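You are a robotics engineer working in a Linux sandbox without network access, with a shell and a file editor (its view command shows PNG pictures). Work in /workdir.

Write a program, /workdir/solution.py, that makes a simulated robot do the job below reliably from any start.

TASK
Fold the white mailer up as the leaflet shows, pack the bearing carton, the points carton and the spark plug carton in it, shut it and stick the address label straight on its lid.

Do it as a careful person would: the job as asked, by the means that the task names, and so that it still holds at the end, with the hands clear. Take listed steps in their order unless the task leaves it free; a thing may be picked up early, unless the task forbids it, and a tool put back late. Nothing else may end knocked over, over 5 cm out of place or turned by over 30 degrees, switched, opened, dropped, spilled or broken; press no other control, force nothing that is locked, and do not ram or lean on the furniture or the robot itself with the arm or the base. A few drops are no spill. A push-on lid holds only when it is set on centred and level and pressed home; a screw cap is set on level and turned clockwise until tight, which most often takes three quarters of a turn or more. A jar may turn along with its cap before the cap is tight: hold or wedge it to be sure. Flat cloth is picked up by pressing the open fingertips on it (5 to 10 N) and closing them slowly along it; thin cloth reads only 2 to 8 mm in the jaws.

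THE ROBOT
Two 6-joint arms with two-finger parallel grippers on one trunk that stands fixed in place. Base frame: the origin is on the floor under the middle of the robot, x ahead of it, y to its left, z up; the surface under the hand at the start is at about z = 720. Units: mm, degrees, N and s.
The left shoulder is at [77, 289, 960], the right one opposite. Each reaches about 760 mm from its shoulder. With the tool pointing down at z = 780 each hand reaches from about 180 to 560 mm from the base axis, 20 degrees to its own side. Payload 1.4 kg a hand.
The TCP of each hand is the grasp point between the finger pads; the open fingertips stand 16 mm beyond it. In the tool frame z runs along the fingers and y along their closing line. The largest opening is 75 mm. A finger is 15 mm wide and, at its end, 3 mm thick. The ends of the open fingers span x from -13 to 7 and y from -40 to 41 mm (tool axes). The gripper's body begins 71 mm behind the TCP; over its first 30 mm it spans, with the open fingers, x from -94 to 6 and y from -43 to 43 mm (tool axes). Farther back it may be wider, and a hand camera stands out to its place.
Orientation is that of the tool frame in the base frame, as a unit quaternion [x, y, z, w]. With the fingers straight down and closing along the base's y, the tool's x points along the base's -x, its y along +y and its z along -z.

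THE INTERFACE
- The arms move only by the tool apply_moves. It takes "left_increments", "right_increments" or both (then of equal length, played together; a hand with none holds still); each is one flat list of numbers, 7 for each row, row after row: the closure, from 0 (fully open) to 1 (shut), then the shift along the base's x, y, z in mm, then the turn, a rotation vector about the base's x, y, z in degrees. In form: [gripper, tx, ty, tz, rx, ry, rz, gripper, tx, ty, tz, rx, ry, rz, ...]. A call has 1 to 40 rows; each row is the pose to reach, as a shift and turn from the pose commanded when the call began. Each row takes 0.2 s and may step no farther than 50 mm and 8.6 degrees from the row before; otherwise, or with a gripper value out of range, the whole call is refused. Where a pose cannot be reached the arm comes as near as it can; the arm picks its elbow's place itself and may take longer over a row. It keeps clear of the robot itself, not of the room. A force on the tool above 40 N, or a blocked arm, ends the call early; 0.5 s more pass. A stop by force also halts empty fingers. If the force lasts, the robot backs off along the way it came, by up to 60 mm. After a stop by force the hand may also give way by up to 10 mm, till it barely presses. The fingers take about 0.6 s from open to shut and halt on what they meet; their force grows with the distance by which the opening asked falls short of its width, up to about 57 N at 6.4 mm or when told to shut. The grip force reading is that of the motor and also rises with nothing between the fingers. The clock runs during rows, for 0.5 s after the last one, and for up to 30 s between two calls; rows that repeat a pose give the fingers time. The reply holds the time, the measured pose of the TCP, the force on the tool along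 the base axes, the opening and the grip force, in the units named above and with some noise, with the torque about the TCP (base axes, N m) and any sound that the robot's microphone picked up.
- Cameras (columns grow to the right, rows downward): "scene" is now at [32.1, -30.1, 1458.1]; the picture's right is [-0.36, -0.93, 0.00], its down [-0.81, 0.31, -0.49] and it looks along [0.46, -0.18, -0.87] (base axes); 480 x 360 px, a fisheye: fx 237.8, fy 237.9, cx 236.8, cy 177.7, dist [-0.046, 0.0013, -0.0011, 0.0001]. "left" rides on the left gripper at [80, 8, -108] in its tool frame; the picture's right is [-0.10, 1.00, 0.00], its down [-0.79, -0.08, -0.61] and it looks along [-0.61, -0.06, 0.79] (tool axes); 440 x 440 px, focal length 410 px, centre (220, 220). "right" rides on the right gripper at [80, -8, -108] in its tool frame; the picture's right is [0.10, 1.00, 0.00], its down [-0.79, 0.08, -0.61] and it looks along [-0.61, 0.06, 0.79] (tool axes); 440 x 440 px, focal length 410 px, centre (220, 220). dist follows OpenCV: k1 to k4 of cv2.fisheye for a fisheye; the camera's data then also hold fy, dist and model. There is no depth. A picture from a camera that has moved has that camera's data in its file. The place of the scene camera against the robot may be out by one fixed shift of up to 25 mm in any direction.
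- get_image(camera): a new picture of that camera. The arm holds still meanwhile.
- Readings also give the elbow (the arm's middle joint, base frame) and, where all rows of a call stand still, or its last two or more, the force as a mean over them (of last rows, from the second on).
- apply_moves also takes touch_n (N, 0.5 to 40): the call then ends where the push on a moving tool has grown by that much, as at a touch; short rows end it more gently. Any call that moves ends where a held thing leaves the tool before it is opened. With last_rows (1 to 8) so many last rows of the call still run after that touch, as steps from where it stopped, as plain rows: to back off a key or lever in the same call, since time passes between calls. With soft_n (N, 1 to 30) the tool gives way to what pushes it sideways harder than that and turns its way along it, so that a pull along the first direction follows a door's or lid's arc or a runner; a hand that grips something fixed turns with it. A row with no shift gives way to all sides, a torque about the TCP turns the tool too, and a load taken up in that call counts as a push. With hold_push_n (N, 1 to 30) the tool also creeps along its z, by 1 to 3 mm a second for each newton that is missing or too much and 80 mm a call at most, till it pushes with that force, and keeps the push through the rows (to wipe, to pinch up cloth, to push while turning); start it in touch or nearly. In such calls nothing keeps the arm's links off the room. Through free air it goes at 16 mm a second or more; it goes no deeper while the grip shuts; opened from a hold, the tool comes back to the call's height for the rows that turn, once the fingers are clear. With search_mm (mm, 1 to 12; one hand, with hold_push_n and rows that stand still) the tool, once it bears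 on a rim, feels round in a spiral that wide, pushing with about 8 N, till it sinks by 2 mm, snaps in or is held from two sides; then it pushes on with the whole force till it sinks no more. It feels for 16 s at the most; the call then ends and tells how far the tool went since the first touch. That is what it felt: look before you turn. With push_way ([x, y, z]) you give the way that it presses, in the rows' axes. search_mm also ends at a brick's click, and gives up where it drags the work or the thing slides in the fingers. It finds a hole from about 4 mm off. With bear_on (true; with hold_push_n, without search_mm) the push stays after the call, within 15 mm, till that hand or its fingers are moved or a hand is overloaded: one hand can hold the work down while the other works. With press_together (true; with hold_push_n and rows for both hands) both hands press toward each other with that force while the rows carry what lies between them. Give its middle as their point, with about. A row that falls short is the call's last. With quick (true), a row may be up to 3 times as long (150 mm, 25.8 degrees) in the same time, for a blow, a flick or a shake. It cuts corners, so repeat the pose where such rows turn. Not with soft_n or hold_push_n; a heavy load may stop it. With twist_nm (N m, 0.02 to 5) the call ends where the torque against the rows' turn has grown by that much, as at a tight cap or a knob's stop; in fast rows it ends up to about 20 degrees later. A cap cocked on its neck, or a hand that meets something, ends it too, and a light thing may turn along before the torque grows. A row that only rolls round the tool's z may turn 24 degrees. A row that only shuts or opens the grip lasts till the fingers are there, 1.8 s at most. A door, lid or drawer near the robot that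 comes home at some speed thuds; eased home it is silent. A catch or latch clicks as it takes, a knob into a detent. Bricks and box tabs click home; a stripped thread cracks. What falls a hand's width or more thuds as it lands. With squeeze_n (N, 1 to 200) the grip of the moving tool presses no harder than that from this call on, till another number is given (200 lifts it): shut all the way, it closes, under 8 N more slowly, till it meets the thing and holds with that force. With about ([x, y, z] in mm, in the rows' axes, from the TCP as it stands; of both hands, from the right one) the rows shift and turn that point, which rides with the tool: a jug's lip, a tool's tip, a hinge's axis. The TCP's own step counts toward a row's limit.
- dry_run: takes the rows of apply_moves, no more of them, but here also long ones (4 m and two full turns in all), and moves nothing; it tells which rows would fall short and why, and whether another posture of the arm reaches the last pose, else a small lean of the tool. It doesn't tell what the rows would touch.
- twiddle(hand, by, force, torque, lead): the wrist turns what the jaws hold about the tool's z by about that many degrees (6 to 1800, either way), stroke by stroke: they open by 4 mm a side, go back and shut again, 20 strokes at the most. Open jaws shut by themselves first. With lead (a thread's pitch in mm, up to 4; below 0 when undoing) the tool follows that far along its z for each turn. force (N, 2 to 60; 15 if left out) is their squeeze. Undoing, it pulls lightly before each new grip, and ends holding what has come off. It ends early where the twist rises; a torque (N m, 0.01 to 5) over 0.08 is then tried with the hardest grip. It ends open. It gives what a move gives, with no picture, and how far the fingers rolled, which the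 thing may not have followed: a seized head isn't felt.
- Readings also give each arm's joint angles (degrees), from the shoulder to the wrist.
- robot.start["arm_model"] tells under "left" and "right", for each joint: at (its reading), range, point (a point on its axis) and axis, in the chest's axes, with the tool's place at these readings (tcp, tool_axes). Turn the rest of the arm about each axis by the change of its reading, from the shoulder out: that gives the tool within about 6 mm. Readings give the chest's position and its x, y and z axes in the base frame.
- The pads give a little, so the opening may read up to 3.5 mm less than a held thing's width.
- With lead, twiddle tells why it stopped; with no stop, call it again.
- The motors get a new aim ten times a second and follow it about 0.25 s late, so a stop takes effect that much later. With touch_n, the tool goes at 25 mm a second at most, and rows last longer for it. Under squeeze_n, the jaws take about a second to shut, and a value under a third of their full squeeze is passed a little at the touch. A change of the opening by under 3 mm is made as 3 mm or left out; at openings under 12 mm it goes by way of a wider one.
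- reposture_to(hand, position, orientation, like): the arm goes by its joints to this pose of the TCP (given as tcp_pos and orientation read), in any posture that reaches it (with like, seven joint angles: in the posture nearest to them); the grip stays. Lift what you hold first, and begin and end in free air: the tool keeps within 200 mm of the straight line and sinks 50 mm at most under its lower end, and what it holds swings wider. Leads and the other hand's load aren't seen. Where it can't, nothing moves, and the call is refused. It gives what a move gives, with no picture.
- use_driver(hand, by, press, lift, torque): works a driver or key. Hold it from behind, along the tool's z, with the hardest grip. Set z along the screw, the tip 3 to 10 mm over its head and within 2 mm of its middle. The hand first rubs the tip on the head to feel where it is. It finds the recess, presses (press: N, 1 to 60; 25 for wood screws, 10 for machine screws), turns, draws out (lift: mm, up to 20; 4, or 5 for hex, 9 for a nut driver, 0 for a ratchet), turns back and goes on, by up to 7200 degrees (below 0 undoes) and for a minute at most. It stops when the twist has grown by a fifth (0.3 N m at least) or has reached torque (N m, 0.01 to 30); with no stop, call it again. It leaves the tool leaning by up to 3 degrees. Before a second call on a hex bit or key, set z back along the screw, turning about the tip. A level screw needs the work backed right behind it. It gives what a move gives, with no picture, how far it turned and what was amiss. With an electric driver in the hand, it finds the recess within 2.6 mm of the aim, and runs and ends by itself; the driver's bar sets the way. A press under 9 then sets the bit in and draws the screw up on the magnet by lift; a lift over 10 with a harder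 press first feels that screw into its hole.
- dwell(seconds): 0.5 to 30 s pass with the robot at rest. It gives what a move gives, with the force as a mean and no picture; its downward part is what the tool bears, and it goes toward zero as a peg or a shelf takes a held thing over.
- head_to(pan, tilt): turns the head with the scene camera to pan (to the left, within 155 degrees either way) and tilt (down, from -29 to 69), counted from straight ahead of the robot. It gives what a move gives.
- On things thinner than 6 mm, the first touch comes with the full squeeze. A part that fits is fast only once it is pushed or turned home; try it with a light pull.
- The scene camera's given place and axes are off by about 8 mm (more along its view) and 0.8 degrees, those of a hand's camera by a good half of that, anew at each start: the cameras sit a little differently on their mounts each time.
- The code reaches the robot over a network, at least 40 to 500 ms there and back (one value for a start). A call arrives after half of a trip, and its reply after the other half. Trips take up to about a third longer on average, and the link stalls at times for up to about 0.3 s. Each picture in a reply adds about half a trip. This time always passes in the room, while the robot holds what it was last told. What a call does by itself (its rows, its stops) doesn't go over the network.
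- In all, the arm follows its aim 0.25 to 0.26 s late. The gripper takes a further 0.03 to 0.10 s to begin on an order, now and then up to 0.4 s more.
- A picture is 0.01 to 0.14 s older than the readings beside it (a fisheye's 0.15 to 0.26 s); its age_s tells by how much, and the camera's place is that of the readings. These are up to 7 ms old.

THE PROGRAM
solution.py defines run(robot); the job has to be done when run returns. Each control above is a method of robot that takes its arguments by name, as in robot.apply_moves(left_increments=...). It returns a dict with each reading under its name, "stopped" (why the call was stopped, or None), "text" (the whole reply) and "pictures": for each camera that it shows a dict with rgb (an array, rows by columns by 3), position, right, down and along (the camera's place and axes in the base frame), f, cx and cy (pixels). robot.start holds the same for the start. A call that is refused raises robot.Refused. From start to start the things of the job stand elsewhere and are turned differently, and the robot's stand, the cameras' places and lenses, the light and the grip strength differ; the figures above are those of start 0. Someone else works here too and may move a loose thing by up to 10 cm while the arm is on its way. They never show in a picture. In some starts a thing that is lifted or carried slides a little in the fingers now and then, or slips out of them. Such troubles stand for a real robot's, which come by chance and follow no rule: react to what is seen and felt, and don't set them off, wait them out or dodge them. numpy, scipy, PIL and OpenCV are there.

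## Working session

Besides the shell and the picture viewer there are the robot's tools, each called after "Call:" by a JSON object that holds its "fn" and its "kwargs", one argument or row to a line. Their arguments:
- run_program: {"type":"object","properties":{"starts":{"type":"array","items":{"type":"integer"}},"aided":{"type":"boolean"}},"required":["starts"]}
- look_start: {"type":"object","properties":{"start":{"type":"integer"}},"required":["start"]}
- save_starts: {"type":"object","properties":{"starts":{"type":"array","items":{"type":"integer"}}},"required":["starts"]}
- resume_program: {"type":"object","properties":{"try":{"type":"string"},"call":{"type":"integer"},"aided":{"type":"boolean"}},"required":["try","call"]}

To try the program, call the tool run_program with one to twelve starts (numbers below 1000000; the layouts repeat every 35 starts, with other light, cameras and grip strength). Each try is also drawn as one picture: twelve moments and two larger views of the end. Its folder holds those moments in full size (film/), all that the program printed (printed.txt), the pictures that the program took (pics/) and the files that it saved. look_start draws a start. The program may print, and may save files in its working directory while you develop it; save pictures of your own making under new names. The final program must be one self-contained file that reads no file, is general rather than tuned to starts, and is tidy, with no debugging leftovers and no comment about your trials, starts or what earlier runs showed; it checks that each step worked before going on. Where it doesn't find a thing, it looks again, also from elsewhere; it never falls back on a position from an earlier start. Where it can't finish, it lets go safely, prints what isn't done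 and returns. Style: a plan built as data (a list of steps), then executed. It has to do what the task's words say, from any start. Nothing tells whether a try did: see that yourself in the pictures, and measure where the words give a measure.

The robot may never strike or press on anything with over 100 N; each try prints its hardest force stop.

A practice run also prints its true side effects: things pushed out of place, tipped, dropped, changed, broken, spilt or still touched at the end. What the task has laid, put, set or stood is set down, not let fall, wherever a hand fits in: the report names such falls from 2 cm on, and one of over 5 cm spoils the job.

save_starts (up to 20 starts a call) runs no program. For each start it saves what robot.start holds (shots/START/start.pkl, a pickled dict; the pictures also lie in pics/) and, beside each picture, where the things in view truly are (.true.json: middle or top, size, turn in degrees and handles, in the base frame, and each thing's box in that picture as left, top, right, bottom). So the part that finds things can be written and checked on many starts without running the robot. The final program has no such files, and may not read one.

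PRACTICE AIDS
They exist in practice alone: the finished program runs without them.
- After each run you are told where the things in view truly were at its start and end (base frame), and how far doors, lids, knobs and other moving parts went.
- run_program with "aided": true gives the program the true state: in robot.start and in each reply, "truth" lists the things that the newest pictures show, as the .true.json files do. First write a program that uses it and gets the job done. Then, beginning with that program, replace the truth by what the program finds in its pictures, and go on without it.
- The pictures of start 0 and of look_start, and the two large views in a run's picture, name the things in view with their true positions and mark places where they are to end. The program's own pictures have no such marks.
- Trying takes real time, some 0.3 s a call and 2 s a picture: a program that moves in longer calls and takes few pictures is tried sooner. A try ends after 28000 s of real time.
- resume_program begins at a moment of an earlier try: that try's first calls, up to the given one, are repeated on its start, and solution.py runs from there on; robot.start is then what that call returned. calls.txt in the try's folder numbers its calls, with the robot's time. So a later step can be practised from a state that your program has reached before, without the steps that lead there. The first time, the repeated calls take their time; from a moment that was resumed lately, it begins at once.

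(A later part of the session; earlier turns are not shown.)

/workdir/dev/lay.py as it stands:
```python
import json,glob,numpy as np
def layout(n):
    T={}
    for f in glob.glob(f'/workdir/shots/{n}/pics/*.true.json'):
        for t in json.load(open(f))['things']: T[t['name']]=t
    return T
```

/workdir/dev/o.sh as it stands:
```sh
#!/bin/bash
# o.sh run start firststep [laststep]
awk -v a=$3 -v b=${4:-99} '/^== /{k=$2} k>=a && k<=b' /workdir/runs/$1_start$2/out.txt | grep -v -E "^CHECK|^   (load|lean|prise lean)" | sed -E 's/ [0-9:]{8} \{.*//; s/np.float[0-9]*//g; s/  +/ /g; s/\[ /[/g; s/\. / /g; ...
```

View /workdir/runs/103_start24/film.png

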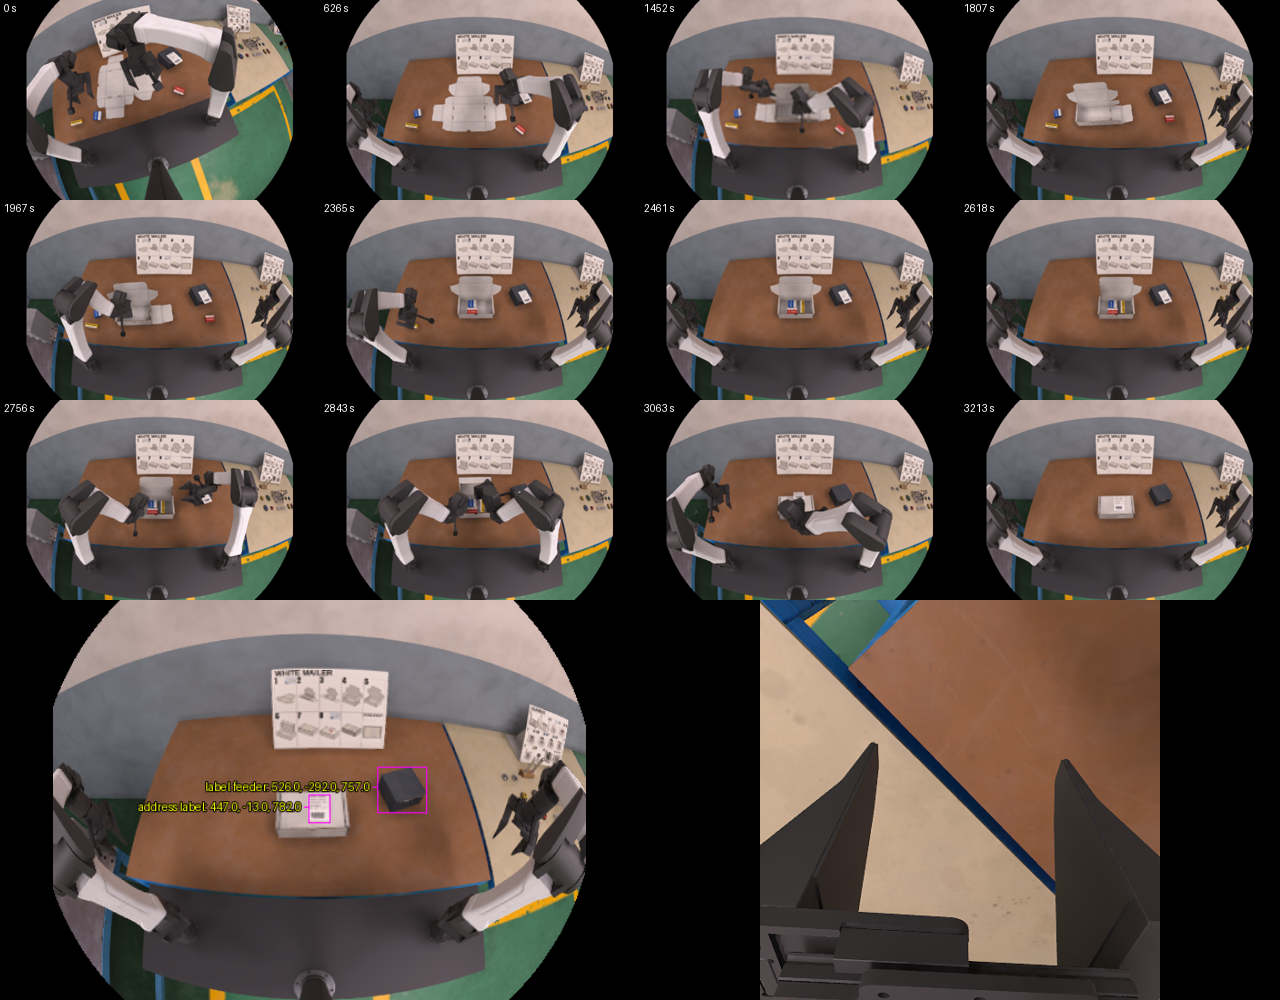

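```bash
cd /workdir; for s in 10 22 23 24 26 28 29 30 31 32 33 34; do echo -n "$s: "; grep -h -E " (front|eased|138|pressed r|returned) " runs/103_start$s/out.txt | grep -o -E "(front|eased|138|pressed|returned) .*" | head -5 | sed -E 's/\[[^]]*\] F\[[^]]*\]//; s/Llidwing=[-0-9]*//; s/\[.*//; s/ [lr]  w[0-9]+ g[0-9]+//' | tr '\n' '|'; echo; done; awk '$1>=441 && $1<=463' runs/103_start24/moves.txt | cut -c1-170
```

```text
10: front wall's edge 16:20:57 {'apply_moves': 41, 'dwell': 17, 'get_image': 2} cpu 37|front wall up 16:22:04 {'apply_moves': 44, 'dwell': 20, 'get_image': 2} cpu 39|front fW=143  |eased fW=76  |138 bW=139 fW=76  lid=6  |
22: front wall's edge 16:21:18 {'apply_moves': 40, 'dwell': 17, 'get_image': 2} cpu 37|front wall up 16:22:26 {'apply_moves': 45, 'dwell': 20, 'get_image': 2} cpu 38|front fW=140  |eased fW=76  |138 bW=140 fW=76  lid=5  |
23: front wall's edge 16:20:06 {'apply_moves': 65, 'dwell': 20, 'get_image': 3} cpu 37|front wall up 16:21:10 {'apply_moves': 42, 'dwell': 19, 'get_image': 2} cpu 38|front fW=137  |eased fW=76  |138 bW=140 fW=76  lid=6  |
24: 138 |front wall's edge 16:22:21 {'apply_moves': 41, 'dwell': 18, 'get_image': 2} cpu 41|front wall's edge: the edge slipped from the finger.|front wall up 16:24:42 {'apply_moves': 93, 'dwell': 40, 'get_image': 6} cpu 44|front fW=140  |
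26: front wall's edge 16:19:26 {'apply_moves': 43, 'dwell': 18, 'get_image': 2} cpu 34|front wall up 16:20:27 {'apply_moves': 41, 'dwell': 18, 'get_image': 2} cpu 36|front fW=137  |eased fW=79  |138 bW=139 fW=79  lid=7  |
28: front wall's edge 16:20:32 {'apply_moves': 36, 'dwell': 15, 'get_image': 2} cpu 39|front wall's edge: the edge slipped from the finger.|front wall up 16:22:46 {'apply_moves': 91, 'dwell': 36, 'get_image': 5} cpu 42|front fW=142  |eased fW=75  |
29: front wall's edge 16:20:13 {'apply_moves': 38, 'dwell': 17, 'get_image': 2} cpu 35|front wall up 16:21:19 {'apply_moves': 43, 'dwell': 19, 'get_image': 2} cpu 36|front fW=136  |eased fW=75  |138 fW=75  lid=7  |
30: front wall's edge 16:18:49 {'apply_moves': 39, 'dwell': 18, 'get_image': 2} cpu 34|front wall up 16:19:54 {'apply_moves': 43, 'dwell': 18, 'get_image': 2} cpu 35|front fW=139  |eased fW=74  |138 bW=140 fW=74  lid=7  |
31: front wall's edge 16:18:21 {'apply_moves': 40, 'dwell': 17, 'get_image': 2} cpu 32|front wall up 16:19:28 {'apply_moves': 45, 'dwell': 19, 'get_image': 2} cpu 33|front fW=135  |eased fW=74  |138 bW=140 fW=74  lid=8  |
32: front wall's edge 16:19:05 {'apply_moves': 40, 'dwell': 17, 'get_image': 2} cpu 34|front wall up 16:20:07 {'apply_moves': 41, 'dwell': 17, 'get_image': 2} cpu 35|front fW=144  |eased fW=76  |138 bW=140 fW=76  lid=7  |
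33: front wall's edge 16:23:57 {'apply_moves': 37, 'dwell': 16, 'get_image': 2} cpu 45|front wall's edge: the edge slipped from the finger.|front wall up 16:26:08 {'apply_moves': 85, 'dwell': 39, 'get_image': 5} cpu 48|front fW=136  |eased fW=78  |
34: front wall's edge 16:21:51 {'apply_moves': 35, 'dwell': 16, 'get_image': 2} cpu 40|front wall up 16:22:59 {'apply_moves': 44, 'dwell': 19, 'get_image': 3} cpu 42|front fW=145  |eased fW=79  |138 bW=140 fW=79  lid=7  |
445 l want[ -45. -102.   18.] miss[ 1. -3. -2.] push[-0.   1.2  3.3] w24 g1 dq[-1. -2. -1. -1.  3. -0.]
446 l want[-46. -98.  27.] miss[ 1. -3. -2.] push[-0.2  2.3  3.3] w24 g2 dq[-1.  0. -2. -1.  4. -0.]
447 l want[-46. -92.  35.] miss[-2. -1. -0.] push[-0.4  3.5  3.2] w24 g2 dq[-1. -2. -2. -1.  3. -2.]
448 l want[-46. -85.  42.] miss[-4.  5.  4.] push[-0.3  4.2  2.9] w24 g2 dq[-1. -2. -1. -3.  2. -2.]
449 l want[-45. -77.  47.] miss[-5.  6.  3.] push[0.3 4.2 1.9] w24 g2 dq[-1. -2. -2. -3.  1. -2.]
450 l want[-45. -67.  51.] miss[-5.  4.  0.] push[0.9 4.1 1.1] w24 g3 dq[-1. -2. -2. -4.  0. -2.]
451 l want[-45. -56.  52.] miss[-4. -2. -0.] push[1.5 3.8 0.7] w29 g2 dq[-1. -2. -2. -7.  0. -2.]
452 l want[-45. -45.  51.] miss[-4. -1.  1.] push[ 1.8  4.4 -0.3] w32 g2 dq[-0. -2. -0. -8. -0. -2.]
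453 l want[-45. -36.  49.] miss[-2.  4.  2.] push[ 2.2  4.6 -1.6] w36 g2 dq[-0. -1. -1. -7. -1. -1.]
454 l want[-45. -27.  46.] miss[4. 7. 3.] push[ 2.5  4.3 -3. ] w40 g1 dq[-0. -1. -0. -5. -0. -1.]
455 l want[-45. -21.  43.] miss[5. 6. 4.] push[ 2.2  3.6 -3.8] w40 g0 dq[-0.  1.  1. -4. -0. -1.]
456 l want[-45. -15.  39.] miss[ 2. -6. -4.] push[ 1.7  2.7 -4.7] w40 g1 dq[-1.  1.  0. -3.  1. -1.]
457 l want[-45. -10.  34.] miss[ 3. -9. -2.] push[ 1.1  2.3 -4.8] w40 g1 dq[-1.  2. -1. -2.  2. -1.]
458 l want[-45.  -5.  28.] miss[  4. -11.   3.] push[ 0.8  2.2 -5.7] w40 g1 dq[-0.  3. -1. -3.  3. -1.]
459 l want[-45.  -5.  28.] miss[  4. -12.   2.] push[ 0.9  3.8 -7.7] w40 g2 dq[-1.  3. -1. -4.  4. -2.]
461 l want[-45. -43.  51.] miss[ 2. -2. -1.] push[0. 0. 0.] w32 g0 dq[ 0.  1. -1.  1.  2.  1.]
462 l want[-45. -72.  50.] miss[ 2.  1. -0.] push[0. 0. 0.] w6 g0 dq[ 0.  1. -1.  1.  1.  1.]
463 l want[-45. -65. 121.] miss[3. 5. 2.] push[0. 0. 0.] w22 g0 dq[-0. -1. -1.  2. -1. -0.]
```

```bash
cd /workdir; cat dev/mock.py | head -120; cat dev/wall.py; python3 dev/wall.py 103
```

```text
"""offline run of the plan with an ideal robot and ideal sight: mock.py layouts [first last] ; V=1 for clearances"""
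import sys,os,time,numpy as np
sys.path.insert(0,'/workdir/dev'); os.makedirs('/tmp/mock',exist_ok=True); os.chdir('/tmp/mock')
from lay import layout
G={'__name__':'sol'}; exec(compile(open(os.environ.get('SOL','/workdir/solution.py')).read(),'solution.py','exec'),G); globals().update({k:v for k,v in G.items() if not k.startswith('__') and k!='print'})
G['MOCK']=True; V=int(os.environ.get('V',0))
def call(s,control,**a):
    for arm in s.arms: arm.q=arm.goal.copy(); arm.opening=arm.width or (60 if any(f.name=="prise" for f in __import__("traceback").extract_stack()) else 0)
    s.heard+='click'; return {'stopped':None}
Rig.call=call; Rig.wait=lambda s,seconds=0:None; Rig.settle=lambda s,*a,**k:None
G['brief']=G['show']=G['save']=G['check_held']=G['log_view']=lambda *a,**k:None
Job.look=lambda s,arm=None:type('V',(),dict(foreign=None,light=0))(); Job.locate=lambda s,*a,**k:None; Job.calibrate=lambda s,n:None; Job.map_table=lambda s:None; Job.sight_blank=lambda s:(s.frame,0)
Job.fit=lambda s,v,f,u:(f,{'lid':90},1); Job.find=lambda s,finder,what:s.label if what=='label' else finder.__self__.frame
Carton.find=lambda s,v,w:s.frame; Carton.note=0; G['fit_place']=lambda v,i,f,frame,rise=0:(frame,1); G['seek']=lambda v,p,f,*a:f; G['label_is_on']=lambda *a:True; Carton.coloured=lambda *a:(1,0)
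def links(side,q):
    P=chain(side,q)[1]
    return np.vstack([np.linspace(P[2],P[3],16),np.linspace(P[3],P[4],5)])
def cloud(side,q,w,fingers):
    p,n=hand_cloud(side,w); keep=np.ones(len(p),bool) if fingers else ~np.isin(n,('f1','f2'))
    return apply(chain(side,q)[0],p[keep]),n[keep]
def hgap(qa,wa,qb,wb,fingers):
    if np.linalg.norm((chain(1,qa)[0]-chain(-1,qb)[0])[:3,3])>480: return 999,''
    a,na=cloud(1,qa,wa,fingers); b,nb=cloud(-1,qb,wb,fingers); la,lb=links(1,qa),links(-1,qb); ta,tb=cKDTree(a),cKDTree(b)
    d,i=ta.query(b,distance_upper_bound=120); j=d.argmin(); out=[(d[j],na[min(i[j],len(a)-1)]+'/'+nb[j])]
    d,i=ta.query(lb); out.append((d.min()-35,na[i[d.argmin()]]+'/link')); d,i=tb.query(la); out.append((d.min()-35,'link/'+nb[i[d.argmin()]]))
    out.append((cKDTree(la).query(lb)[0].min()-70,'link/link'))
    return min(out)
_send=Rig.send; _move=G['_rmove']
BL=[]
def move(s,paths,speed=120.0,**o):
    BL.clear()
    before={arm:(arm.goal,arm.aim,arm.width) for arm in s.arms}; sent={}; n0=len(LEANS); trace={arm:[] for arm in s.arms}; give=Arm.give
    def g(arm,q,f):
        if sys._getframe(1).f_code.co_name=='move': trace[arm].append(q); BL.append((round(40+6*max(1.3*np.linalg.norm(f[:3])-1.5,0)-12-gap(chain(arm.side,q)[0],chain(arm.side,q+give(arm,q,1.3*f))[0])[0]),arm.name[0],round(np.linalg.norm(f[:3]),1)))
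        return give(arm,q,f)
    Arm.give=g; Rig.send=lambda s,aims,**o:sent.update(aims)
    try: _move(s,paths,speed,**o)
    finally: Arm.give=give; Rig.send=_send
    n=max(map(len,sent.values())); job=JOBS[0]; notes={}; gc=gw=gm=(999,'')
    things=[(c.name[:5],cKDTree(face_points(c.faces(c.frame),5))) for c in job.cartons]+[('feeder',cKDTree(face_points(feeder_faces(job.label),6)))]
    for k in sorted(set(range(0,n,max(1,n//int(os.environ.get("N",6)))))|{n-1}) if V else ():
        st=[(trace[a][k],*sent[a][k]) if a in sent else before[a] for a in s.arms]
        true=[x[0]+a.bent(x[0],a.errors) for a,x in zip(s.arms,st)]
        gc=min(gc,hgap(st[0][1],st[0][2],st[1][1],st[1][2],False)); gw=min(gw,hgap(true[0],st[0][2],true[1],st[1][2],True))
        if len(sent)==1:
            i=int(s.left in sent); gm=min(gm,(*hgap(st[0][i],st[0][2],st[1][1-i],st[1][2],False),k,n))
        for a,x in zip(s.arms,st):
            if a not in sent: continue
            dq=np.abs(x[1]-x[0]).max()
            if dq>11: notes[a.name[0]+' LOAD']=min(notes.get(a.name[0]+' LOAD',(99,)),(-dq,''))
            p=apply(a.tip_at(x[0])@inv(TIP),hand_cloud(a.side,x[2])[0][::3])
            for nm,tree in things:
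                d=tree.query(p,distance_upper_bound=9)[0].min()
                if d<8 and not any(f.name in('pick','set_down','pack','move_aside') and getattr(sys._getframe(i).f_locals.get('carton'),'name','')[:5]==nm for i,f in enumerate(__import__('traceback').extract_stack()[::-1])): notes[a.name[0]+' '+nm]=min(notes.get(a.name[0]+' '+nm,(99,)),(d,''))
            ang=getattr(job,'assume',None)
            if ang is not None and V>1:
                for c in clearances(a.side,a.tip_at(x[0]),x[2],ang((k+1)/n) if callable(ang) else ang,job.frame,near=6):
                    key,_,v=c.partition('='); key,_,at=key.partition('@'); key=a.name[0]+' '+key
                    if 'ROOM' not in key: notes[key]=min(notes.get(key,(99,)),(float(v.split()[0]) if v else 0,at))
    for a in sent: a.aim,a.width=sent[a][-1]
    call(s,'')
    t=' '.join((['MIX %.0f %s %d/%d'%gm] if gm[0]<30 else [])+['cmd %.0f %s'%gc]*int(gc[0]<25)+['true %.0f %s'%gw]*int(gw[0]<15)+['[%s%s %.0f]'%(k,'@'+v[1] if v[1] else '',v[0]) for k,v in notes.items()])
    lean=max(LEANS[n0:],key=lambda l:l[1],default=('',0))
    if lean[1]>(5 if V else 10): t+=' lean %s %.0f'%lean
    if min(BL)[0]<8: t+=' BLOCK %d %s %s'%min(BL)
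    if t: print('    %s:'%'/'.join('%s%d'%(f.name[:9],f.lineno) for f in __import__('traceback').extract_stack()[-4:] if f.filename=='solution.py' and f.name not in ('move','follow','swing','draw_back','swing_to')),t)
Rig.follow=lambda s,paths,most=6,speed=80,**o:move(s,paths,speed,**o)
Rig.move=move
_drag=drag; _shove=shove
def drag(job,T): print('    drag',T[:2,3].round(),round(yaw_of(T))); _drag(job,T)
def shove(job,a,T): print('    shove',a.name,T[:2,3].round(),round(yaw_of(T))); _shove(job,a,T)
G['drag']=drag; G['shove']=shove
#MAIN
first,last=map(int,sys.argv[2:4]) if len(sys.argv)>3 else (0,99)
for n in eval('['+sys.argv[1]+']'):
    class R: start=pickle.load(open(f'/workdir/shots/{n}/start.pkl','rb')); Refused=KeyError
    job=Job(Spy(R())); JOBS[:]=[job]; T=layout(n); t0=time.time()
    fr=lambda name,d,turn=0:on_table(*T[name]['centre'][:2],T[name]['yaw']+turn) if name in T else on_table(*d)
    job.frame=fr('white mailer',None); job.label=shift(z=75)@fr('address label',(560,-330,0),90)
    for c,d,turn in zip(job.cartons,((585,336,10),(520,-200,0),(600,420,0)),(0,90,0)): c.frame=fr(c.name,d,turn)
    edge=min([300]+[c.frame[0,3]-38 for c in job.cartons]+[job.frame[0,3]-110])
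    job.table=(GRID[...,0]>edge)&(GRID[...,0]<1000)&(np.abs(GRID[...,1]-job.frame[1,3])<600)
    ex,e0,e1={27:(850,-150,250),16:(810,-200,200),17:(840,-200,200),15:(800,-300,130),6:(715,-90,380),12:(700,-230,200),13:(690,-220,130),14:(650,-250,130),20:(705,-70,360),25:(720,-100,300),11:(735,-200,250),33:(735,-100,300),23:(745,-150,250),10:(735,-200,280),32:(735,-100,300)}.get(n,(765,-300,300)); job.tall=(GRID[...,0]>ex)&(GRID[...,0]<950)&(GRID[...,1]>e0)&(GRID[...,1]<e1)
    job.clutter=footprint(laid(*f) for f in feeder_faces(job.label)+label_faces(job.label))|job.tall
    job.park(); print('#### layout',n,[(round(P[0,3]),round(P[1,3]),round(yaw_of(P))) for s in STATIONS for P in [s.place(job)]])
    for k,step in enumerate(make_plan(job)):
        if k>last: break
        job.assume=dict(job.angles)
        if k<first:
            job.angles.update({3:{"right inner":19},4:{"left inner":19},5:{"front":11},7:{"left wing":14},9:{"left front ear":92,"left back ear":92},11:{"right front ear":92,"right back ear":92}}.get(k,{}))
            if step.at: job.frame=step.at.place(job)
            if k==2:
                for c,p in zip(job.cartons,((500,480,20),(340,-420,-20),(370,480,20))): c.frame=on_table(*p)
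            if step.action is pack: job.cartons.remove(step.arguments[0])
            job.angles.update({m:u[0] for m,u in step.bends.items()}); continue
        if V: print('  ==',k,step.title)
        LOADS.clear()
        try: step.do(job); os.environ.get('L') and print('  load',k,step.title,[max([l[1:] for l in LOADS if l[0]==n],default=0) for n in ('left','right')])
        except Failed as e: print('  FAILED',k,step.title,e,[(f.name,f.lineno) for f in __import__('traceback').extract_tb(e.__traceback__)][2:-1]); job.assume=None; job.let_go(); job.angles.update({m:u[0] for m,u in step.bends.items()})
    print('   %.0f s'%(time.time()-t0))
import sys,glob,re
for f in sorted(sum([glob.glob('/workdir/runs/%s*/out.txt'%a) for a in sys.argv[1:]],[])):
    prev='';new=True
    for l in open(f):
        g=lambda k:(re.search(k+r'=(-?\d+)',l) or [0,'?'])[1]
        if re.match(r'\[\d+\] [\d.]+ \[',l): prev='f%s b%s %s/%s'%(g('fW'),g('bW'),g('top'),g('inW')); new=True
        elif re.match(r'\[\d+\] seat',l):
            p=re.search(r' ([lr]) \[([^]]*)\]',l); w=re.search(r' w(\d+) g(\d+)',l)
            if new: print('\n'+f.split('/')[3].replace('_start','/'),p[1],prev,'|',end=' '); new=False
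            print(('c%s'%w[2] if 'close' in l else 'P%s:%s(g%s)'%(l.split()[3],g('top'),w[2])),end=' ')
        elif 'heard: click' in l and 'TEXT' not in l: print('CLICK'*l.count('click'),end=' ')
        elif 'STOP' in l and '40 N' in l: print('JOLT',end=' ')
print()

103/10 l f86 b86 98/61 | c10 c16 c27 c19 CLICKCLICK c15 P10:80(g6) P16:80(g5) 
103/10 r f90 b88 98/58 | c8 c17 c28 c10 c16 c37 c20 c15 c12 CLICKCLICK P10:80(g5) P16:84(g5) 
103/22 l f84 b88 77/77 | c30 c10 c12 c7 P10:71(g8) P16:76(g8) P21:78(g9) CLICKCLICK P25:80(g8) 
103/22 r f90 b89 97/65 | c12 c20 c27 c10 c16 c29 c12 CLICKCLICK P10:81(g8) P16:81(g6) JOLT 
103/23 l f83 b88 ?/94 | c15 c35 c9 c13 P10:?(g9) P16:?(g9) P21:?(g10) P25:?(g10) c24 c25 
103/23 l f83 b87 73/106 | c34 c20 c26 c18 c14 P10:73(g5) P16:80(g5) CLICKCLICK P21:80(g5) 
103/23 r f90 b89 ?/69 | c8 c21 c12 CLICKCLICK P10:?(g6) P16:?(g6) JOLT JOLT 
103/24 l f84 b88 33/128 | c10 c12 P10:61(g7) P16:62(g7) P21:67(g7) P25:70(g7) c36 c36 c36 c14 P10:63(g5) P16:67(g5) P21:73(g6) CLICKCLICK P25:80(g6) 
103/24 r f90 b89 97/64 | c8 c15 c26 c26 c26 c30 c30 c13 CLICKCLICK P10:80(g7) P16:80(g7) 
103/26 l f83 b88 75/92 | c10 c20 c9 P10:69(g7) P16:71(g6) P21:76(g6) CLICKCLICK P25:81(g7) 
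103/26 r f90 b88 98/55 | c12 c16 c27 CLICKCLICK c18 c25 c11 P10:83(g5) P16:85(g6) JOLT 
103/29 l f82 b86 63/103 | c10 c10 c7 P10:60(g34) P16:61(g35) P21:61(g34) P25:61(g35) c10 P10:61(g11) P16:62(g10) P21:65(g11) P25:67(g10) c36 c35 
103/29 l f81 b85 50/99 | c27 c12 c37 c36 c8 c36 
103/29 l f81 b84 54/107 | c32 c36 c36 c10 P10:62(g5) P16:65(g5) P21:67(g5) P25:70(g6) c35 c17 
103/30 l f83 b85 69/92 | c36 c16 c38 c38 c8 c8 P10:63(g37) P16:63(g37) P21:63(g36) P25:63(g37) 
103/30 l f83 b84 56/105 | c37 c7 P10:61(g36) P16:61(g36) P21:61(g37) P25:62(g36) c16 c39 c8 c8 P10:62(g36) P16:62(g37) P21:62(g36) P25:62(g36) 
103/30 l f84 b82 52/100 | c15 c14 c7 P10:63(g5) P16:65(g5) P21:69(g5) P25:73(g6) c15 P10:72(g10) P16:74(g9) P21:76(g9) P25:78(g9) c16 c19 JOLT 
103/31 l f81 b89 63/95 | c11 c11 c38 c8 P10:61(g8) P16:63(g9) P21:66(g8) P25:68(g8) c9 c9 
103/31 l f81 b85 52/106 | c14 c13 c8 P10:61(g36) P16:61(g36) P21:61(g36) P25:61(g35) c17 c8 c9 P10:61(g38) P16:61(g38) P21:61(g39) P25:61(g38) 
103/31 l f80 b84 52/103 | c24 c37 c38 c8 P10:61(g10) P16:62(g9) P21:64(g9) P25:67(g10) c10 c9 
103/33 l f82 b87 67/95 | c33 c13 P10:62(g7) P16:64(g7) P21:66(g7) P25:69(g7) c18 c23 c13 P10:64(g5) P16:67(g5) P21:70(g6) P25:76(g5) c13 P10:75(g6) P16:77(g7) CLICKCLICK P21:80(g6) 
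103/33 r f89 b88 ?/65 | c9 c21 CLICKCLICK c18 c26 c12 P10:?(g6) P16:?(g6) 
103/34 l f88 b91 99/60 | c7 c16 c27 c10 c20 c15 CLICKCLICK P10:80(g5) P16:81(g4) 
103/34 r f90 b91 96/65 | c8 c15 c28 CLICKCLICK c20 c12 P10:81(g7) P16:82(g7) 
```

```bash
cd /workdir; W=230 dev/o.sh 103 28 5 7;  W=230 dev/o.sh 103 34 6 7
```

```text
== 5 lift the front wall's edge
[298] at [416 24] -91.9 share 1.00 err [9.9 3.3 0.1]
[301] at [416 24] -91.9 share 0.99 err [9.9 3.2 0.1]
[316] caught l [-50.8 -87.3 3.3] F[-0.4 -3.4 26.5] w64 g26 
 [317] STOP stopped in row 17 (left hand): the force on the tool passed its limit at 40 N (the readings are from after the stop); the commanded pose is now the measured one
 stop dev ('l', array([-1 , 9.1, 0.9, -6.5, -7.6, -3.1]), array([66., 8]), array([44., 48., 94., 49., 82., -47])) ('r', array([0.1, 0.3, 0.3, -0 , -0.2, -0.3]), array([3., 1]), array([-49., 10., 102., 72., 91., -4]))
[320] prised l [-42.2 -73.5 4.4] F[-0.8 1.7 25.4] w0 g0 fW=0 LinW=20 RinW=20 RWtop=0 [400,20,722] -92
Trouble as I tried to lift the front wall's edge: the edge slipped from the finger.
[329] trouble l [-369.1 -96.9 186.3] F[-0.3 1.6 0.4] w75 | fW=0 LbE=0 LfE=0 LinW=20 Llidwing=0 LoutW=0 LWtop=0 RinW=20 | [411, 23, 722] yaw -93 tilt 0
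[341] at [421 27] -92.7 share 0.99 err [9.6 3.6 0.3]
[344] at [420 26] -92.7 share 0.99 err [9.5 3.4 0.3]
[359] caught l [-49.2 -88.8 2.5] F[-0.6 -3.1 29.4] w60 g33 
[361] prised l [-48.9 -91 19.7] F[-0.4 -2 30.1] w56 g31 fW=31 LinW=20 RinW=20 RWtop=0 [410,23,722] -93
[368] at [437 26] -97.8 share 0.99 err [10.2 3 0.2]
== 6 fold the front wall up
[371] at [438 26] -97.7 share 0.99 err [10.6 3.2 0.3]
[383] at [438 26] -97.7 share 0.99 err [10.8 3.4 0.3]
[410] front l [-37.2 -4.4 36.9] F[-0.9 -3.7 11.5] w40 g0 fW=142 [432,26,721] -100
[413] eased l [-45.1 -68.4 45.2] F[-0.9 -0.3 0.4] w5 g0 fW=75 [432,26,722] -100
[419] at [442 30] -99.6 share 0.97 err [9.7 3.9 0.4] f=79 LfE=4/-7 RfE=-9/-7
== 7 lift the left wing's edge
[422] at [441 30] -99.6 share 0.95 err [9.5 3.8 0.4] LfE=4/-7
[437] caught l [-117 193.5 6.3] F[-1.5 -5.3 17.9] w57 g11 
 [438] STOP stopped in row 30 (left hand): the arm was blocked (hand on something outside); the commanded pose is now the measured one
 stop dev ('l', array([0.2, 5.6, 6.8, 5 , -7.3, -0.9]), array([130., 19]), array([28., 78., 41., 28., 126., 1])) ('r', array([0 , -0.7, 0.3, -0.7, 0.5, 0.3]), array([3., 1]), array([-10., 2., 114., 57., 92., 5]))
Trouble as I tried to lift the left wing's edge: a move was cut short: stopped in row 30 (left hand): the arm was blocked (hand on something outside); the commanded pose is now the measured one.
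[442] trouble l [-116 191.1 19.4] F[0.1 0.5 1.2] w30 r [386 -48.7 190.6] F[0.3 -0.3 -0.1] w75 | bW=0 fW=75 LbE=0 LfE=-7 Llidwing=12 LoutW=0 lid=0 RbE=0 RinW=20 Rlidwing=0 tuck=0 | [433, 26, 722] yaw -101 tilt 0
[455] at [436 28] -99.3 share 0.97 err [8.7 3.3 0.7] LfE=4/-7
[470] caught l [-120.8 192.5 6.3] F[-1.9 -5.3 20.3] w49 g16 
 [471] STOP stopped in row 30 (left hand): the arm was blocked (hand on something outside); the commanded pose is now the measured one
 stop dev ('l', array([0.5, 6.7, 4.7, 5.8, -6.4, -0.7]), array([127., 18]), array([28., 75., 47., 26., 125., 2])) ('r', array([-0.1, 0.7, -0.2, -0.1, -0.3, -0.5]), array([3., 1]), array([-49., 9., 104., 71., 91., -4]))
Trouble as I tried to lift the left wing's edge: a move was cut short: stopped in row 30 (left hand): the arm was blocked (hand on something outside); the commanded pose is now the measured one.
[475] trouble l [-118.1 192.5 26.8] F[-0.3 -0.9 3.6] w34 | bW=0 fW=75 LbE=0 LfE=-7 Llidwing=49 LoutW=0 lid=0 RbE=0 Rlidwing=0 tuck=0 | [429, 27, 722] yaw -100 tilt 0
[488] at [437 31] -99.6 share 0.95 err [8.8 3.7 0.4] LfE=4/-7
[503] caught l [-117.4 189.8 6 ] F[-1.2 -6.4 20.1] w45 g19 
 [504] STOP stopped in row 30 (left hand): the arm was blocked; the commanded pose is now the measured one
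 stop dev ('l', array([-0.6, 7.3, 4.7, 5.5, -7.2, 0 ]), array([134., 19]), array([29., 74., 47., 26., 126., 0])) ('r', array([0.1, 0.5, 0 , -0.1, 0.6, 0.5]), array([3., 1]), array([-49., 9., 104., 71., 91., -4]))
Trouble as I tried to lift the left wing's edge: a move was cut short: stopped in row 30 (left hand): the arm was blocked; the commanded pose is now the measured one.
[508] trouble l [-106.5 193 31.3] F[0.8 0.3 2.3] w7 | bW=0 fW=75 LbE=0 LfE=-7 Llidwing=117 LoutW=0 lid=0 RbE=0 Rlidwing=0 RoutW=0 tuck=0 | [438, 47, 722] yaw -99 tilt 0
GAVE UP lift the left wing's edge
[522] failed | LinW=20 RinW=20 | [401, 25, 722] yaw -100 tilt 0
== 6 fold the front wall up
[375] at [394 -40] -99.2 share 1.00 err [-9.7 -2.7 -0.2]
[387] at [394 -40] -99.2 share 0.99 err [-9.8 -2.7 -0.2]
[413] front l [-42.2 -9 33.8] F[-4.9 -5.9 15.4] w40 g1 fW=145 [405,-36,721] -100
[416] eased l [-43.4 -71.8 50 ] F[-1 -0.3 0.7] w6 g0 fW=79 [405,-36,721] -100
[422] at [395 -39] -99.9 share 0.98 err [-9.9 -2.8 0.1] f=85 LfE=-14/-14 RfE=-15/-14
== 7 lift the left wing's edge
[425] at [395 -39] -99.9 share 0.98 err [-10.1 -2.8 0.1]
 [438] STOP stopped in row 1 (left hand): the arm was blocked (hand on something outside); the commanded pose is now the measured one
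 stop dev ('l', array([-0.1, 7.7, 2.7, 8.6, 0.9, -0.2]), array([132., 19]), array([27., 63., 69., 8., 99., 16])) ('r', array([0.1, -0.9, 0.3, -0.3, 0.5, 0.1]), array([3., 1]), array([-22., 6., 109., 53., 89., -6]))
Trouble as I tried to lift the left wing's edge: a move was cut short: stopped in row 1 (left hand): the arm was blocked (hand on something outside); the commanded pose is now the measured one.
[442] trouble l [-117.8 183.8 3.5] F[-1.2 -1 2.8] w58 r [375.9 -0.6 189.3] F[-0.1 0.2 0 ] w75 | bW=0 LbE=0 LfE=-14 LinW=20 Llidwing=0 LoutW=0 LWtop=0 lid=0 RbE=0 Rlidwing=0 tuck=0 | [406, -34, 722] yaw -100 tilt 0
[455] at [393 -37] -99.9 share 0.99 err [-9.9 -2.3 0.1]
 [468] STOP stopped in row 1 (left hand): the arm was blocked (hand on something outside); the commanded pose is now the measured one
 stop dev ('l', array([-0.1, 7.1, 3.8, 7.7, 1.1, 0 ]), array([131., 18]), array([27., 63., 69., 9., 99., 16])) ('r', array([-0.2, 0.9, -0.3, -0 , 0.5, 0.4]), array([4., 1]), array([-49., 9., 103., 66., 91., -3]))
Trouble as I tried to lift the left wing's edge: a move was cut short: stopped in row 1 (left hand): the arm was blocked (hand on something outside); the commanded pose is now the measured one.
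[472] trouble l [-117.3 185.3 3.9] F[-1 -1 2.4] w58 | bW=0 fW=79 LbE=0 LfE=-14 LinW=20 Llidwing=1 LoutW=0 lid=0 RbE=0 Rlidwing=0 tuck=0 | [405, -33, 722] yaw -100 tilt 0
[485] at [392 -37] -99.6 share 0.98 err [-10.6 -2.8 0.4]
[500] caught l [-118.7 187.6 1.9] F[-1.3 -3.4 18.5] w50 g17 
[502] prised l [-115.6 189.1 16.4] F[0.4 -1 17 ] w47 g17 LinW=20 Llidwing=34 LWtop=0 [404,-33,722] -99
```

```bash
cd /workdir; for s in 10 22 23 24 26 28 29 30 31 32 33 34; do echo "-- $s"; W=110 dev/o.sh 103 $s 5 5 | grep -E "caught|prised|STOP"; W=60 dev/o.sh 103 $s 5 5 | grep " at " | tail -1; done
```

```text
-- 10
[362] caught l [-47.3 -91.8 2.2] F[0.9 -1.6 26.6] w57 g24 
[364] prised l [-47.6 -88.7 18.2] F[0.4 0.1 27.2] w56 g25 fW=30 LinW=20 RinW=20 RWtop=0 [418,46,722] -87
[371] at [410 49] -86.9 share 0.99 err [-11 -0.1 0.1]
-- 22
[347] caught l [-50.5 -87 2.2] F[0.6 -1.9 26.2] w58 g28 
[349] prised l [-50.8 -89.2 18.1] F[-0.4 -0.3 27.6] w56 g26 fW=30 LinW=20 RinW=18 RWtop=-1 [428,138,722] -80
[356] at [423 140] -80.6 share 0.99 err [-9.2 -0.4 0.4]
-- 23
[327] caught l [-46.9 -88.9 2.6] F[0.7 -2.8 27.2] w57 g28 
[329] prised l [-46.7 -89.5 18.7] F[0.4 -0.9 28.3] w56 g27 fW=30 LinW=20 RinW=20 RWtop=0 [417,48,722] -86
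[336] at [424 54] -86.4 share 0.99 err [-1 2.1 -0.4]
-- 24
[368] caught l [-49.9 -87.6 4 ] F[0.1 -3.6 27.9] w65 g25 
[370] prised l [-28.8 -67.3 6 ] F[-0.5 2.1 25 ] w0 g45 fW=0 LinW=20 RinW=20 RWtop=0 [413,50,722] -89
[408] caught l [-49.5 -87.5 4 ] F[-0.7 -3.4 27.9] w64 g26 
[410] prised l [-47.4 -91.1 21.4] F[-0.9 -1.6 29.3] w57 g26 fW=30 LinW=20 RinW=20 RWtop=0 [418,54,722] -90
[417] at [415 48] -90.2 share 1.00 err [-0.6 -6.5 -0.2]
-- 26
[307] caught l [-49.9 -87 3.2] F[-0.4 -3.7 27.4] w65 g24 
[309] prised l [-47.9 -91.5 20.4] F[-0.8 -1.6 28.8] w57 g25 fW=30 LinW=20 RinW=20 RWtop=0 [386,12,722] -91
[316] at [391 10] -90.4 share 1.00 err [3.5 -5 -0.4]
-- 28
[316] caught l [-50.8 -87.3 3.3] F[-0.4 -3.4 26.5] w64 g26 
 [317] STOP stopped in row 17 (left hand): the force on the tool passed its limit at 40 N (the readings are fr
[320] prised l [-42.2 -73.5 4.4] F[-0.8 1.7 25.4] w0 g0 fW=0 LinW=20 RinW=20 RWtop=0 [400,20,722] -92
[359] caught l [-49.2 -88.8 2.5] F[-0.6 -3.1 29.4] w60 g33 
[361] prised l [-48.9 -91 19.7] F[-0.4 -2 30.1] w56 g31 fW=31 LinW=20 RinW=20 RWtop=0 [410,23,722] -93
[368] at [437 26] -97.8 share 0.99 err [10.2 3 0.2]
-- 29
[293] caught l [-47.6 -88.2 3.4] F[0.5 -3.2 27.7] w60 g27 
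[295] prised l [-48 -90.7 20.4] F[-0.5 -1.2 28.9] w56 g27 fW=30 LinW=20 RinW=20 RWtop=0 [408,20,722] -95
[302] at [409 22] -93.2 share 1.00 err [6.9 3.4 0.8]
-- 30
[261] caught l [-48.6 -86.5 3.4] F[0.9 -2.5 26.9] w61 g26 
[263] prised l [-49.1 -90.4 21 ] F[-0.5 -1.1 28.7] w56 g29 fW=31 LinW=20 RinW=20 RWtop=0 [412,19,722] -92
[270] at [409 20] -91.6 share 1.00 err [-1.6 1.5 0.4]
-- 31
[272] caught l [-48.8 -88.6 4.6] F[-1.3 -3.1 28.9] w64 g30 
[274] prised l [-47.3 -92.9 22.1] F[-1.3 -1.7 30.4] w56 g26 fW=30 LinW=20 Llidwing=0 RinW=20 RWtop=0 [405,18,7
[281] at [418 22] -88.3 share 1.00 err [4.2 -2.3 -0.3]
-- 32
[301] caught l [-48.6 -84.4 4.1] F[0.5 -2.8 27.4] w65 g28 
[303] prised l [-48.4 -89.8 20.6] F[-0.2 -0.5 28.7] w56 g26 fW=30 LinW=20 RinW=20 RWtop=0 [418,36,722] -87
[310] at [424 42] -89.0 share 0.99 err [-3.5 0.4 0 ]
-- 33
[439] caught l [-48.4 -88.5 3.1] F[0.4 -3.6 27.4] w64 g27 
[441] prised l [-43.9 -71.9 5 ] F[-1.4 2.7 23.8] w0 g0 fW=0 LinW=20 RinW=18 RWtop=-1 [404,62,722] -84
[480] caught l [-49.4 -90 3.5] F[-0.6 -2.3 27 ] w60 g27 
[482] prised l [-49 -92 20.3] F[-0.6 -1.2 28.4] w56 g27 fW=31 LinW=20 RinW=18 RWtop=-1 [408,64,722] -85
[489] at [406 64] -85.7 share 1.00 err [-4.2 -2.1 -0.7]
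-- 34
[363] caught l [-47 -96.2 1.6] F[0.9 -2.2 26.3] w57 g28 
[365] prised l [-48.8 -93.3 17.6] F[0.4 -0.9 27.1] w56 g27 fW=31 LinW=20 Llidwing=0 RinW=20 RWtop=0 [392,-39,7
[372] at [394 -40] -99.2 share 0.99 err [-9.9 -2.7 -0.2]
```

```bash
cd /workdir; for s in 10 22 23 24 26 28 29 30 31 32 33 34; do echo "-- $s"; W=130 dev/o.sh 103 $s 3 4 | grep -E "caught|prised|STOP" | sed -E 's/F\[[-0-9. ]* ([0-9.]+) ?\]/F\1/' | tr '\n' ' '; W=130 dev/o.sh 103 $s 7 7 | grep -E "caught|prised" | sed -E 's/F\[[-0-9. ]* ([0-9.]+) ?\]/F\1/; s/LinW=[0-9]*//; s/LWtop=[0-9]*//' | tr '\n' ' '; echo; done | sed -E 's/\[[0-9]+\] //g; s/[RL]Wtop=0//g' | cut -c1-520
```

```text
-- 10
caught r [197.4 1.7 3.8] F21 w64 g14  prised r [195 1.2 24.9] F19.1 w54 g15 fW=0 RinW=41  [420,43,722] -86 caught l [-200.1 0.7 3.4] F23 w58 g15  prised l [-194.5 1 25 ] F18 w54 g14 fW=0 LinW=40 Llidwing=0  [419,46,722] -87 caught l [-116.9 189.2 3.1] F18 w51 g10  prised l [-112.8 190.2 17.9] F16.8 w47 g13  Llidwing=32  [425,54,722] -89 
-- 22
caught r [196 -2.5 0.2] F18.5 w64 g14  prised r [195.8 -1.1 22.5] F18.5 w54 g14 fW=0 RinW=40  [430,130,722] -79 caught l [-198.7 -1.6 2.8] F21.7 w61 g12  prised l [-198.2 -0.6 26.2] F19.2 w53 g10 fW=0 LinW=40 Llidwing=0  [429,139,722] -80 caught l [-116.6 187.7 3.1] F19.2 w54 g10  prised l [-117.8 188.8 19.5] F18.9 w47 g16  Llidwing=32  [435,144,722] -81 
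-- 23
caught r [198.1 0.1 4.1] F20.1 w64 g14  prised r [197.4 -0.5 25.4] F19.3 w54 g15 fW=0 RinW=41  [414,39,722] -84 caught l [-197.6 1 4 ] F21.1 w64 g15  prised l [-197.1 1.7 25.9] F18.7 w54 g15 fW=0 LinW=41 Llidwing=0  [417,48,722] -86 caught l [-115.3 189.1 5.3] F18.5 w56 g10  prised l [-116.5 190.4 20.5] F17.5 w47 g13  Llidwing=32 [429,56,722] -87 
-- 24
caught r [196.1 -1.9 2.4] F19.7 w64 g13  prised r [195.5 -3.4 23.4] F18.2 w54 g16 fW=0 RinW=41  [416,48,722] -88 caught l [-199.6 0 4.9] F20.9 w64 g12  prised l [-197.6 -0.5 26.6] F19.2 w55 g12 fW=0 LinW=41 Llidwing=0  [415,52,722] -89 caught l [-117.9 188.8 7.1] F19.5 w54 g9  prised l [-117.2 188.7 22.7] F18.3 w48 g10  Llidwing=32  [420,58,722] -90 
-- 26
caught r [197.3 1.4 3.6] F20.2 w64 g13  prised r [195.8 -1 24.8] F18.2 w54 g16 fW=0 RinW=41  [387,11,722] -91 caught l [-198.7 -0.6 3.9] F23.2 w64 g14  prised l [-197.2 -0.6 26 ] F19.2 w54 g16 fW=0 LinW=41 Llidwing=0  [387,13,722] -91 caught l [-117.2 189 5.5] F18.5 w56 g11  prised l [-117.3 188.6 20.3] F18.1 w48 g13  Llidwing=32  [390,18,722] -91 
-- 28
caught r [201 -5.2 1.1] F19.4 w64 g14  prised r [197.9 -6.2 23.1] F20 w54 g16 fW=0 RinW=41  [406,19,722] -92 caught l [-198.9 -2.1 3.8] F22.5 w66 g15  prised l [-198.1 -2.6 26.2] F19.5 w54 g15 fW=0 LinW=41 Llidwing=0  [406,22,722] -93 caught l [-117 193.5 6.3] F17.9 w57 g11  caught l [-120.8 192.5 6.3] F20.3 w49 g16  caught l [-117.4 189.8 6 ] F20.1 w45 g19  
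-- 29
caught r [199 -3.1 2.5] F21.1 w64 g11  prised r [198.2 -2.6 24.6] F19.4 w55 g11 fW=0 RinW=41  [409,17,722] -95 caught l [-198.7 1.3 4.2] F21.6 w64 g13  prised l [-196.1 0.9 25.8] F19.3 w54 g15 fW=0 LinW=41 Llidwing=0  [409,21,722] -95 caught l [-117.9 191.1 6.7] F18.1 w51 g9  prised l [-115 191.3 22.8] F17.1 w47 g13  Llidwing=32  [407,23,722] -95 
-- 30
caught r [198.4 -0.8 2.6] F21.1 w64 g11  prised r [198.2 -0.9 24.7] F18.4 w54 g11 fW=0 RinW=41  [413,16,722] -92 caught l [-197.8 2.8 4.8] F20 w64 g12  prised l [-196.6 1.9 26.1] F19.9 w54 g16 fW=0 LinW=41 Llidwing=0  [413,21,722] -93 caught l [-117.7 190.9 6.8] F17.5 w53 g10  prised l [-115.4 190.9 22.3] F16.8 w47 g11  Llidwing=32 [418,25,722] -94 
-- 31
caught r [196.9 -2.4 2.8] F21 w64 g15  prised r [195 -2.9 24.1] F19.2 w54 g13 fW=0 RinW=40  [406,17,722] -87 caught l [-198.9 -0.6 5 ] F24.2 w64 g13  prised l [-194.4 -1.1 27.7] F21.9 w60 g16 fW=0 LinW=43 Llidwing=0 LWtop=1 [406,21,722] -87 caught l [-117.4 189.3 7.5] F19.9 w57 g10  prised l [-116.9 189.6 23.2] F18 w47 g9  Llidwing=32 [419,29,722] -89 
-- 32
caught r [197.2 1.5 4.1] F21.4 w64 g16  prised r [194.5 -0.4 24.7] F19.8 w54 g16 fW=0 RinW=41  [418,36,722] -87 caught l [-197.6 0.7 4.2] F22.2 w64 g17  prised l [-196.5 0.7 27.3] F19.5 w54 g17 fW=0 LinW=41 Llidwing=0  [418,37,722] -87 caught l [-116.1 189.8 5.9] F17.4 w56 g10  prised l [-115.9 190.4 21.6] F16.6 w48 g12  Llidwing=32  [431,46,722] -90 
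-- 33
caught r [196.1 2.6 4.3] F20 w60 g11  prised r [193.1 0.6 24.3] F18.8 w54 g15 fW=0 RinW=40  [409,59,722] -84 caught l [-197.4 -2.3 3 ] F21.9 w64 g13  prised l [-196.7 -1.2 26.2] F18.8 w54 g15 fW=0 LinW=41 Llidwing=0  [408,64,722] -84 caught l [-116.6 186.7 4.2] F18.9 w55 g10  prised l [-116.2 187.6 19.4] F18.6 w48 g10  Llidwing=32  [413,69,722] -86 
-- 34
caught r [195.9 -0.2 3.7] F22.6 w64 g14  prised r [194.4 -1.9 25.1] F19.4 w55 g16 fW=0 RinW=41  [393,-39,722] -97 caught l [-199 -1.9 2.8] F18.5 w64 g14  prised l [-193.7 -2.6 22.6] F18.6 w54 g16 fW=0 LinW=41 Llidwing=0  [393,-38,722] -98 caught l [-118.7 187.6 1.9] F18.5 w50 g17  prised l [-115.6 189.1 16.4] F17 w47 g17  Llidwing=34  [404,-33,722] -99 
```

```bash
cd /workdir; cat /tmp/scan.sh; for l in -20 20; do echo "lean $l"; V=1 /tmp/scan.sh a 24,34,22,28 5 5 "s/\"front\", 61, -45, (0,)/\"front\", 61, -45, ($l,)/" 2>&1 | tail -20; done
```

```text
#!/bin/bash
# scan.sh name layouts first last 'sed expr'
sed -E "$5" /workdir/solution.py > /tmp/sol_$1.py
echo "== $1: $5"; SOL=/tmp/sol_$1.py V=${V:-1} python3 -u /workdir/dev/mock.py $2 $3 $4 2>&1 | grep -E "${G:-MIX|cmd|lean|BLOCK|FAIL|Error}" | cut -c1-${W:-150}
lean -20
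== a: s/"front", 61, -45, (0,)/"front", 61, -45, (-20,)/
lean 20
== a: s/"front", 61, -45, (0,)/"front", 61, -45, (20,)/
```

```bash
cd /workdir; for l in 0 -20 20; do echo "lean $l"; G=. V=2 /tmp/scan.sh a 24,34,22 5 5 "s/\"front\", 61, -45, \(0,\)/\"front\", 61, -45, ($l,)/" 2>&1 | tail -20; done
```

```text
lean 0
== a: s/"front", 61, -45, \(0,\)/"front", 61, -45, (0,)/
#### layout 24 [(416, 50, -86), (415, 30, -88), (395, 140, -86), (440, 0, -90)]
  == 5 lift the front wall's edge
    prise_fro1611/prise1593: [l LOAD -14]
    prise_fro1611/prise1597: [l LOAD -13]
   1 s
#### layout 34 [(416, 20, -90), (415, 10, -90), (395, 50, -89), (440, 0, -90)]
  == 5 lift the front wall's edge
    prise_fro1611/prise1593: [l LOAD -14]
    prise_fro1611/prise1597: [l LOAD -13]
   1 s
#### layout 22 [(404, 30, -93), (415, 100, -83), (371, 170, -89), (440, 70, -90)]
  == 5 lift the front wall's edge
    prise_fro1611/prise1593: [l LOAD -14]
    prise_fro1611/prise1597: [l LOAD -13]
   1 s
lean -20
== a: s/"front", 61, -45, \(0,\)/"front", 61, -45, (-20,)/
#### layout 24 [(416, 50, -86), (415, 30, -88), (395, 140, -86), (440, 0, -90)]
  == 5 lift the front wall's edge
    prise_fro1611/prise1593: [l LOAD -13]
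    prise_fro1611/prise1597: [l LOAD -12]
   1 s
#### layout 34 [(416, 20, -90), (415, 10, -90), (395, 50, -89), (440, 0, -90)]
  == 5 lift the front wall's edge
    prise_fro1611/prise1593: [l LOAD -12]
   2 s
#### layout 22 [(404, 30, -93), (415, 100, -83), (371, 170, -89), (440, 70, -90)]
  == 5 lift the front wall's edge
    prise_fro1611/prise1593: [l LOAD -13]
    prise_fro1611/prise1597: [l LOAD -12]
   1 s
lean 20
== a: s/"front", 61, -45, \(0,\)/"front", 61, -45, (20,)/
#### layout 24 [(416, 50, -86), (415, 30, -88), (395, 140, -86), (440, 0, -90)]
  == 5 lift the front wall's edge
   1 s
#### layout 34 [(416, 20, -90), (415, 10, -90), (395, 50, -89), (440, 0, -90)]
  == 5 lift the front wall's edge
   1 s
#### layout 22 [(404, 30, -93), (415, 100, -83), (371, 170, -89), (440, 70, -90)]
  == 5 lift the front wall's edge
   1 s
```

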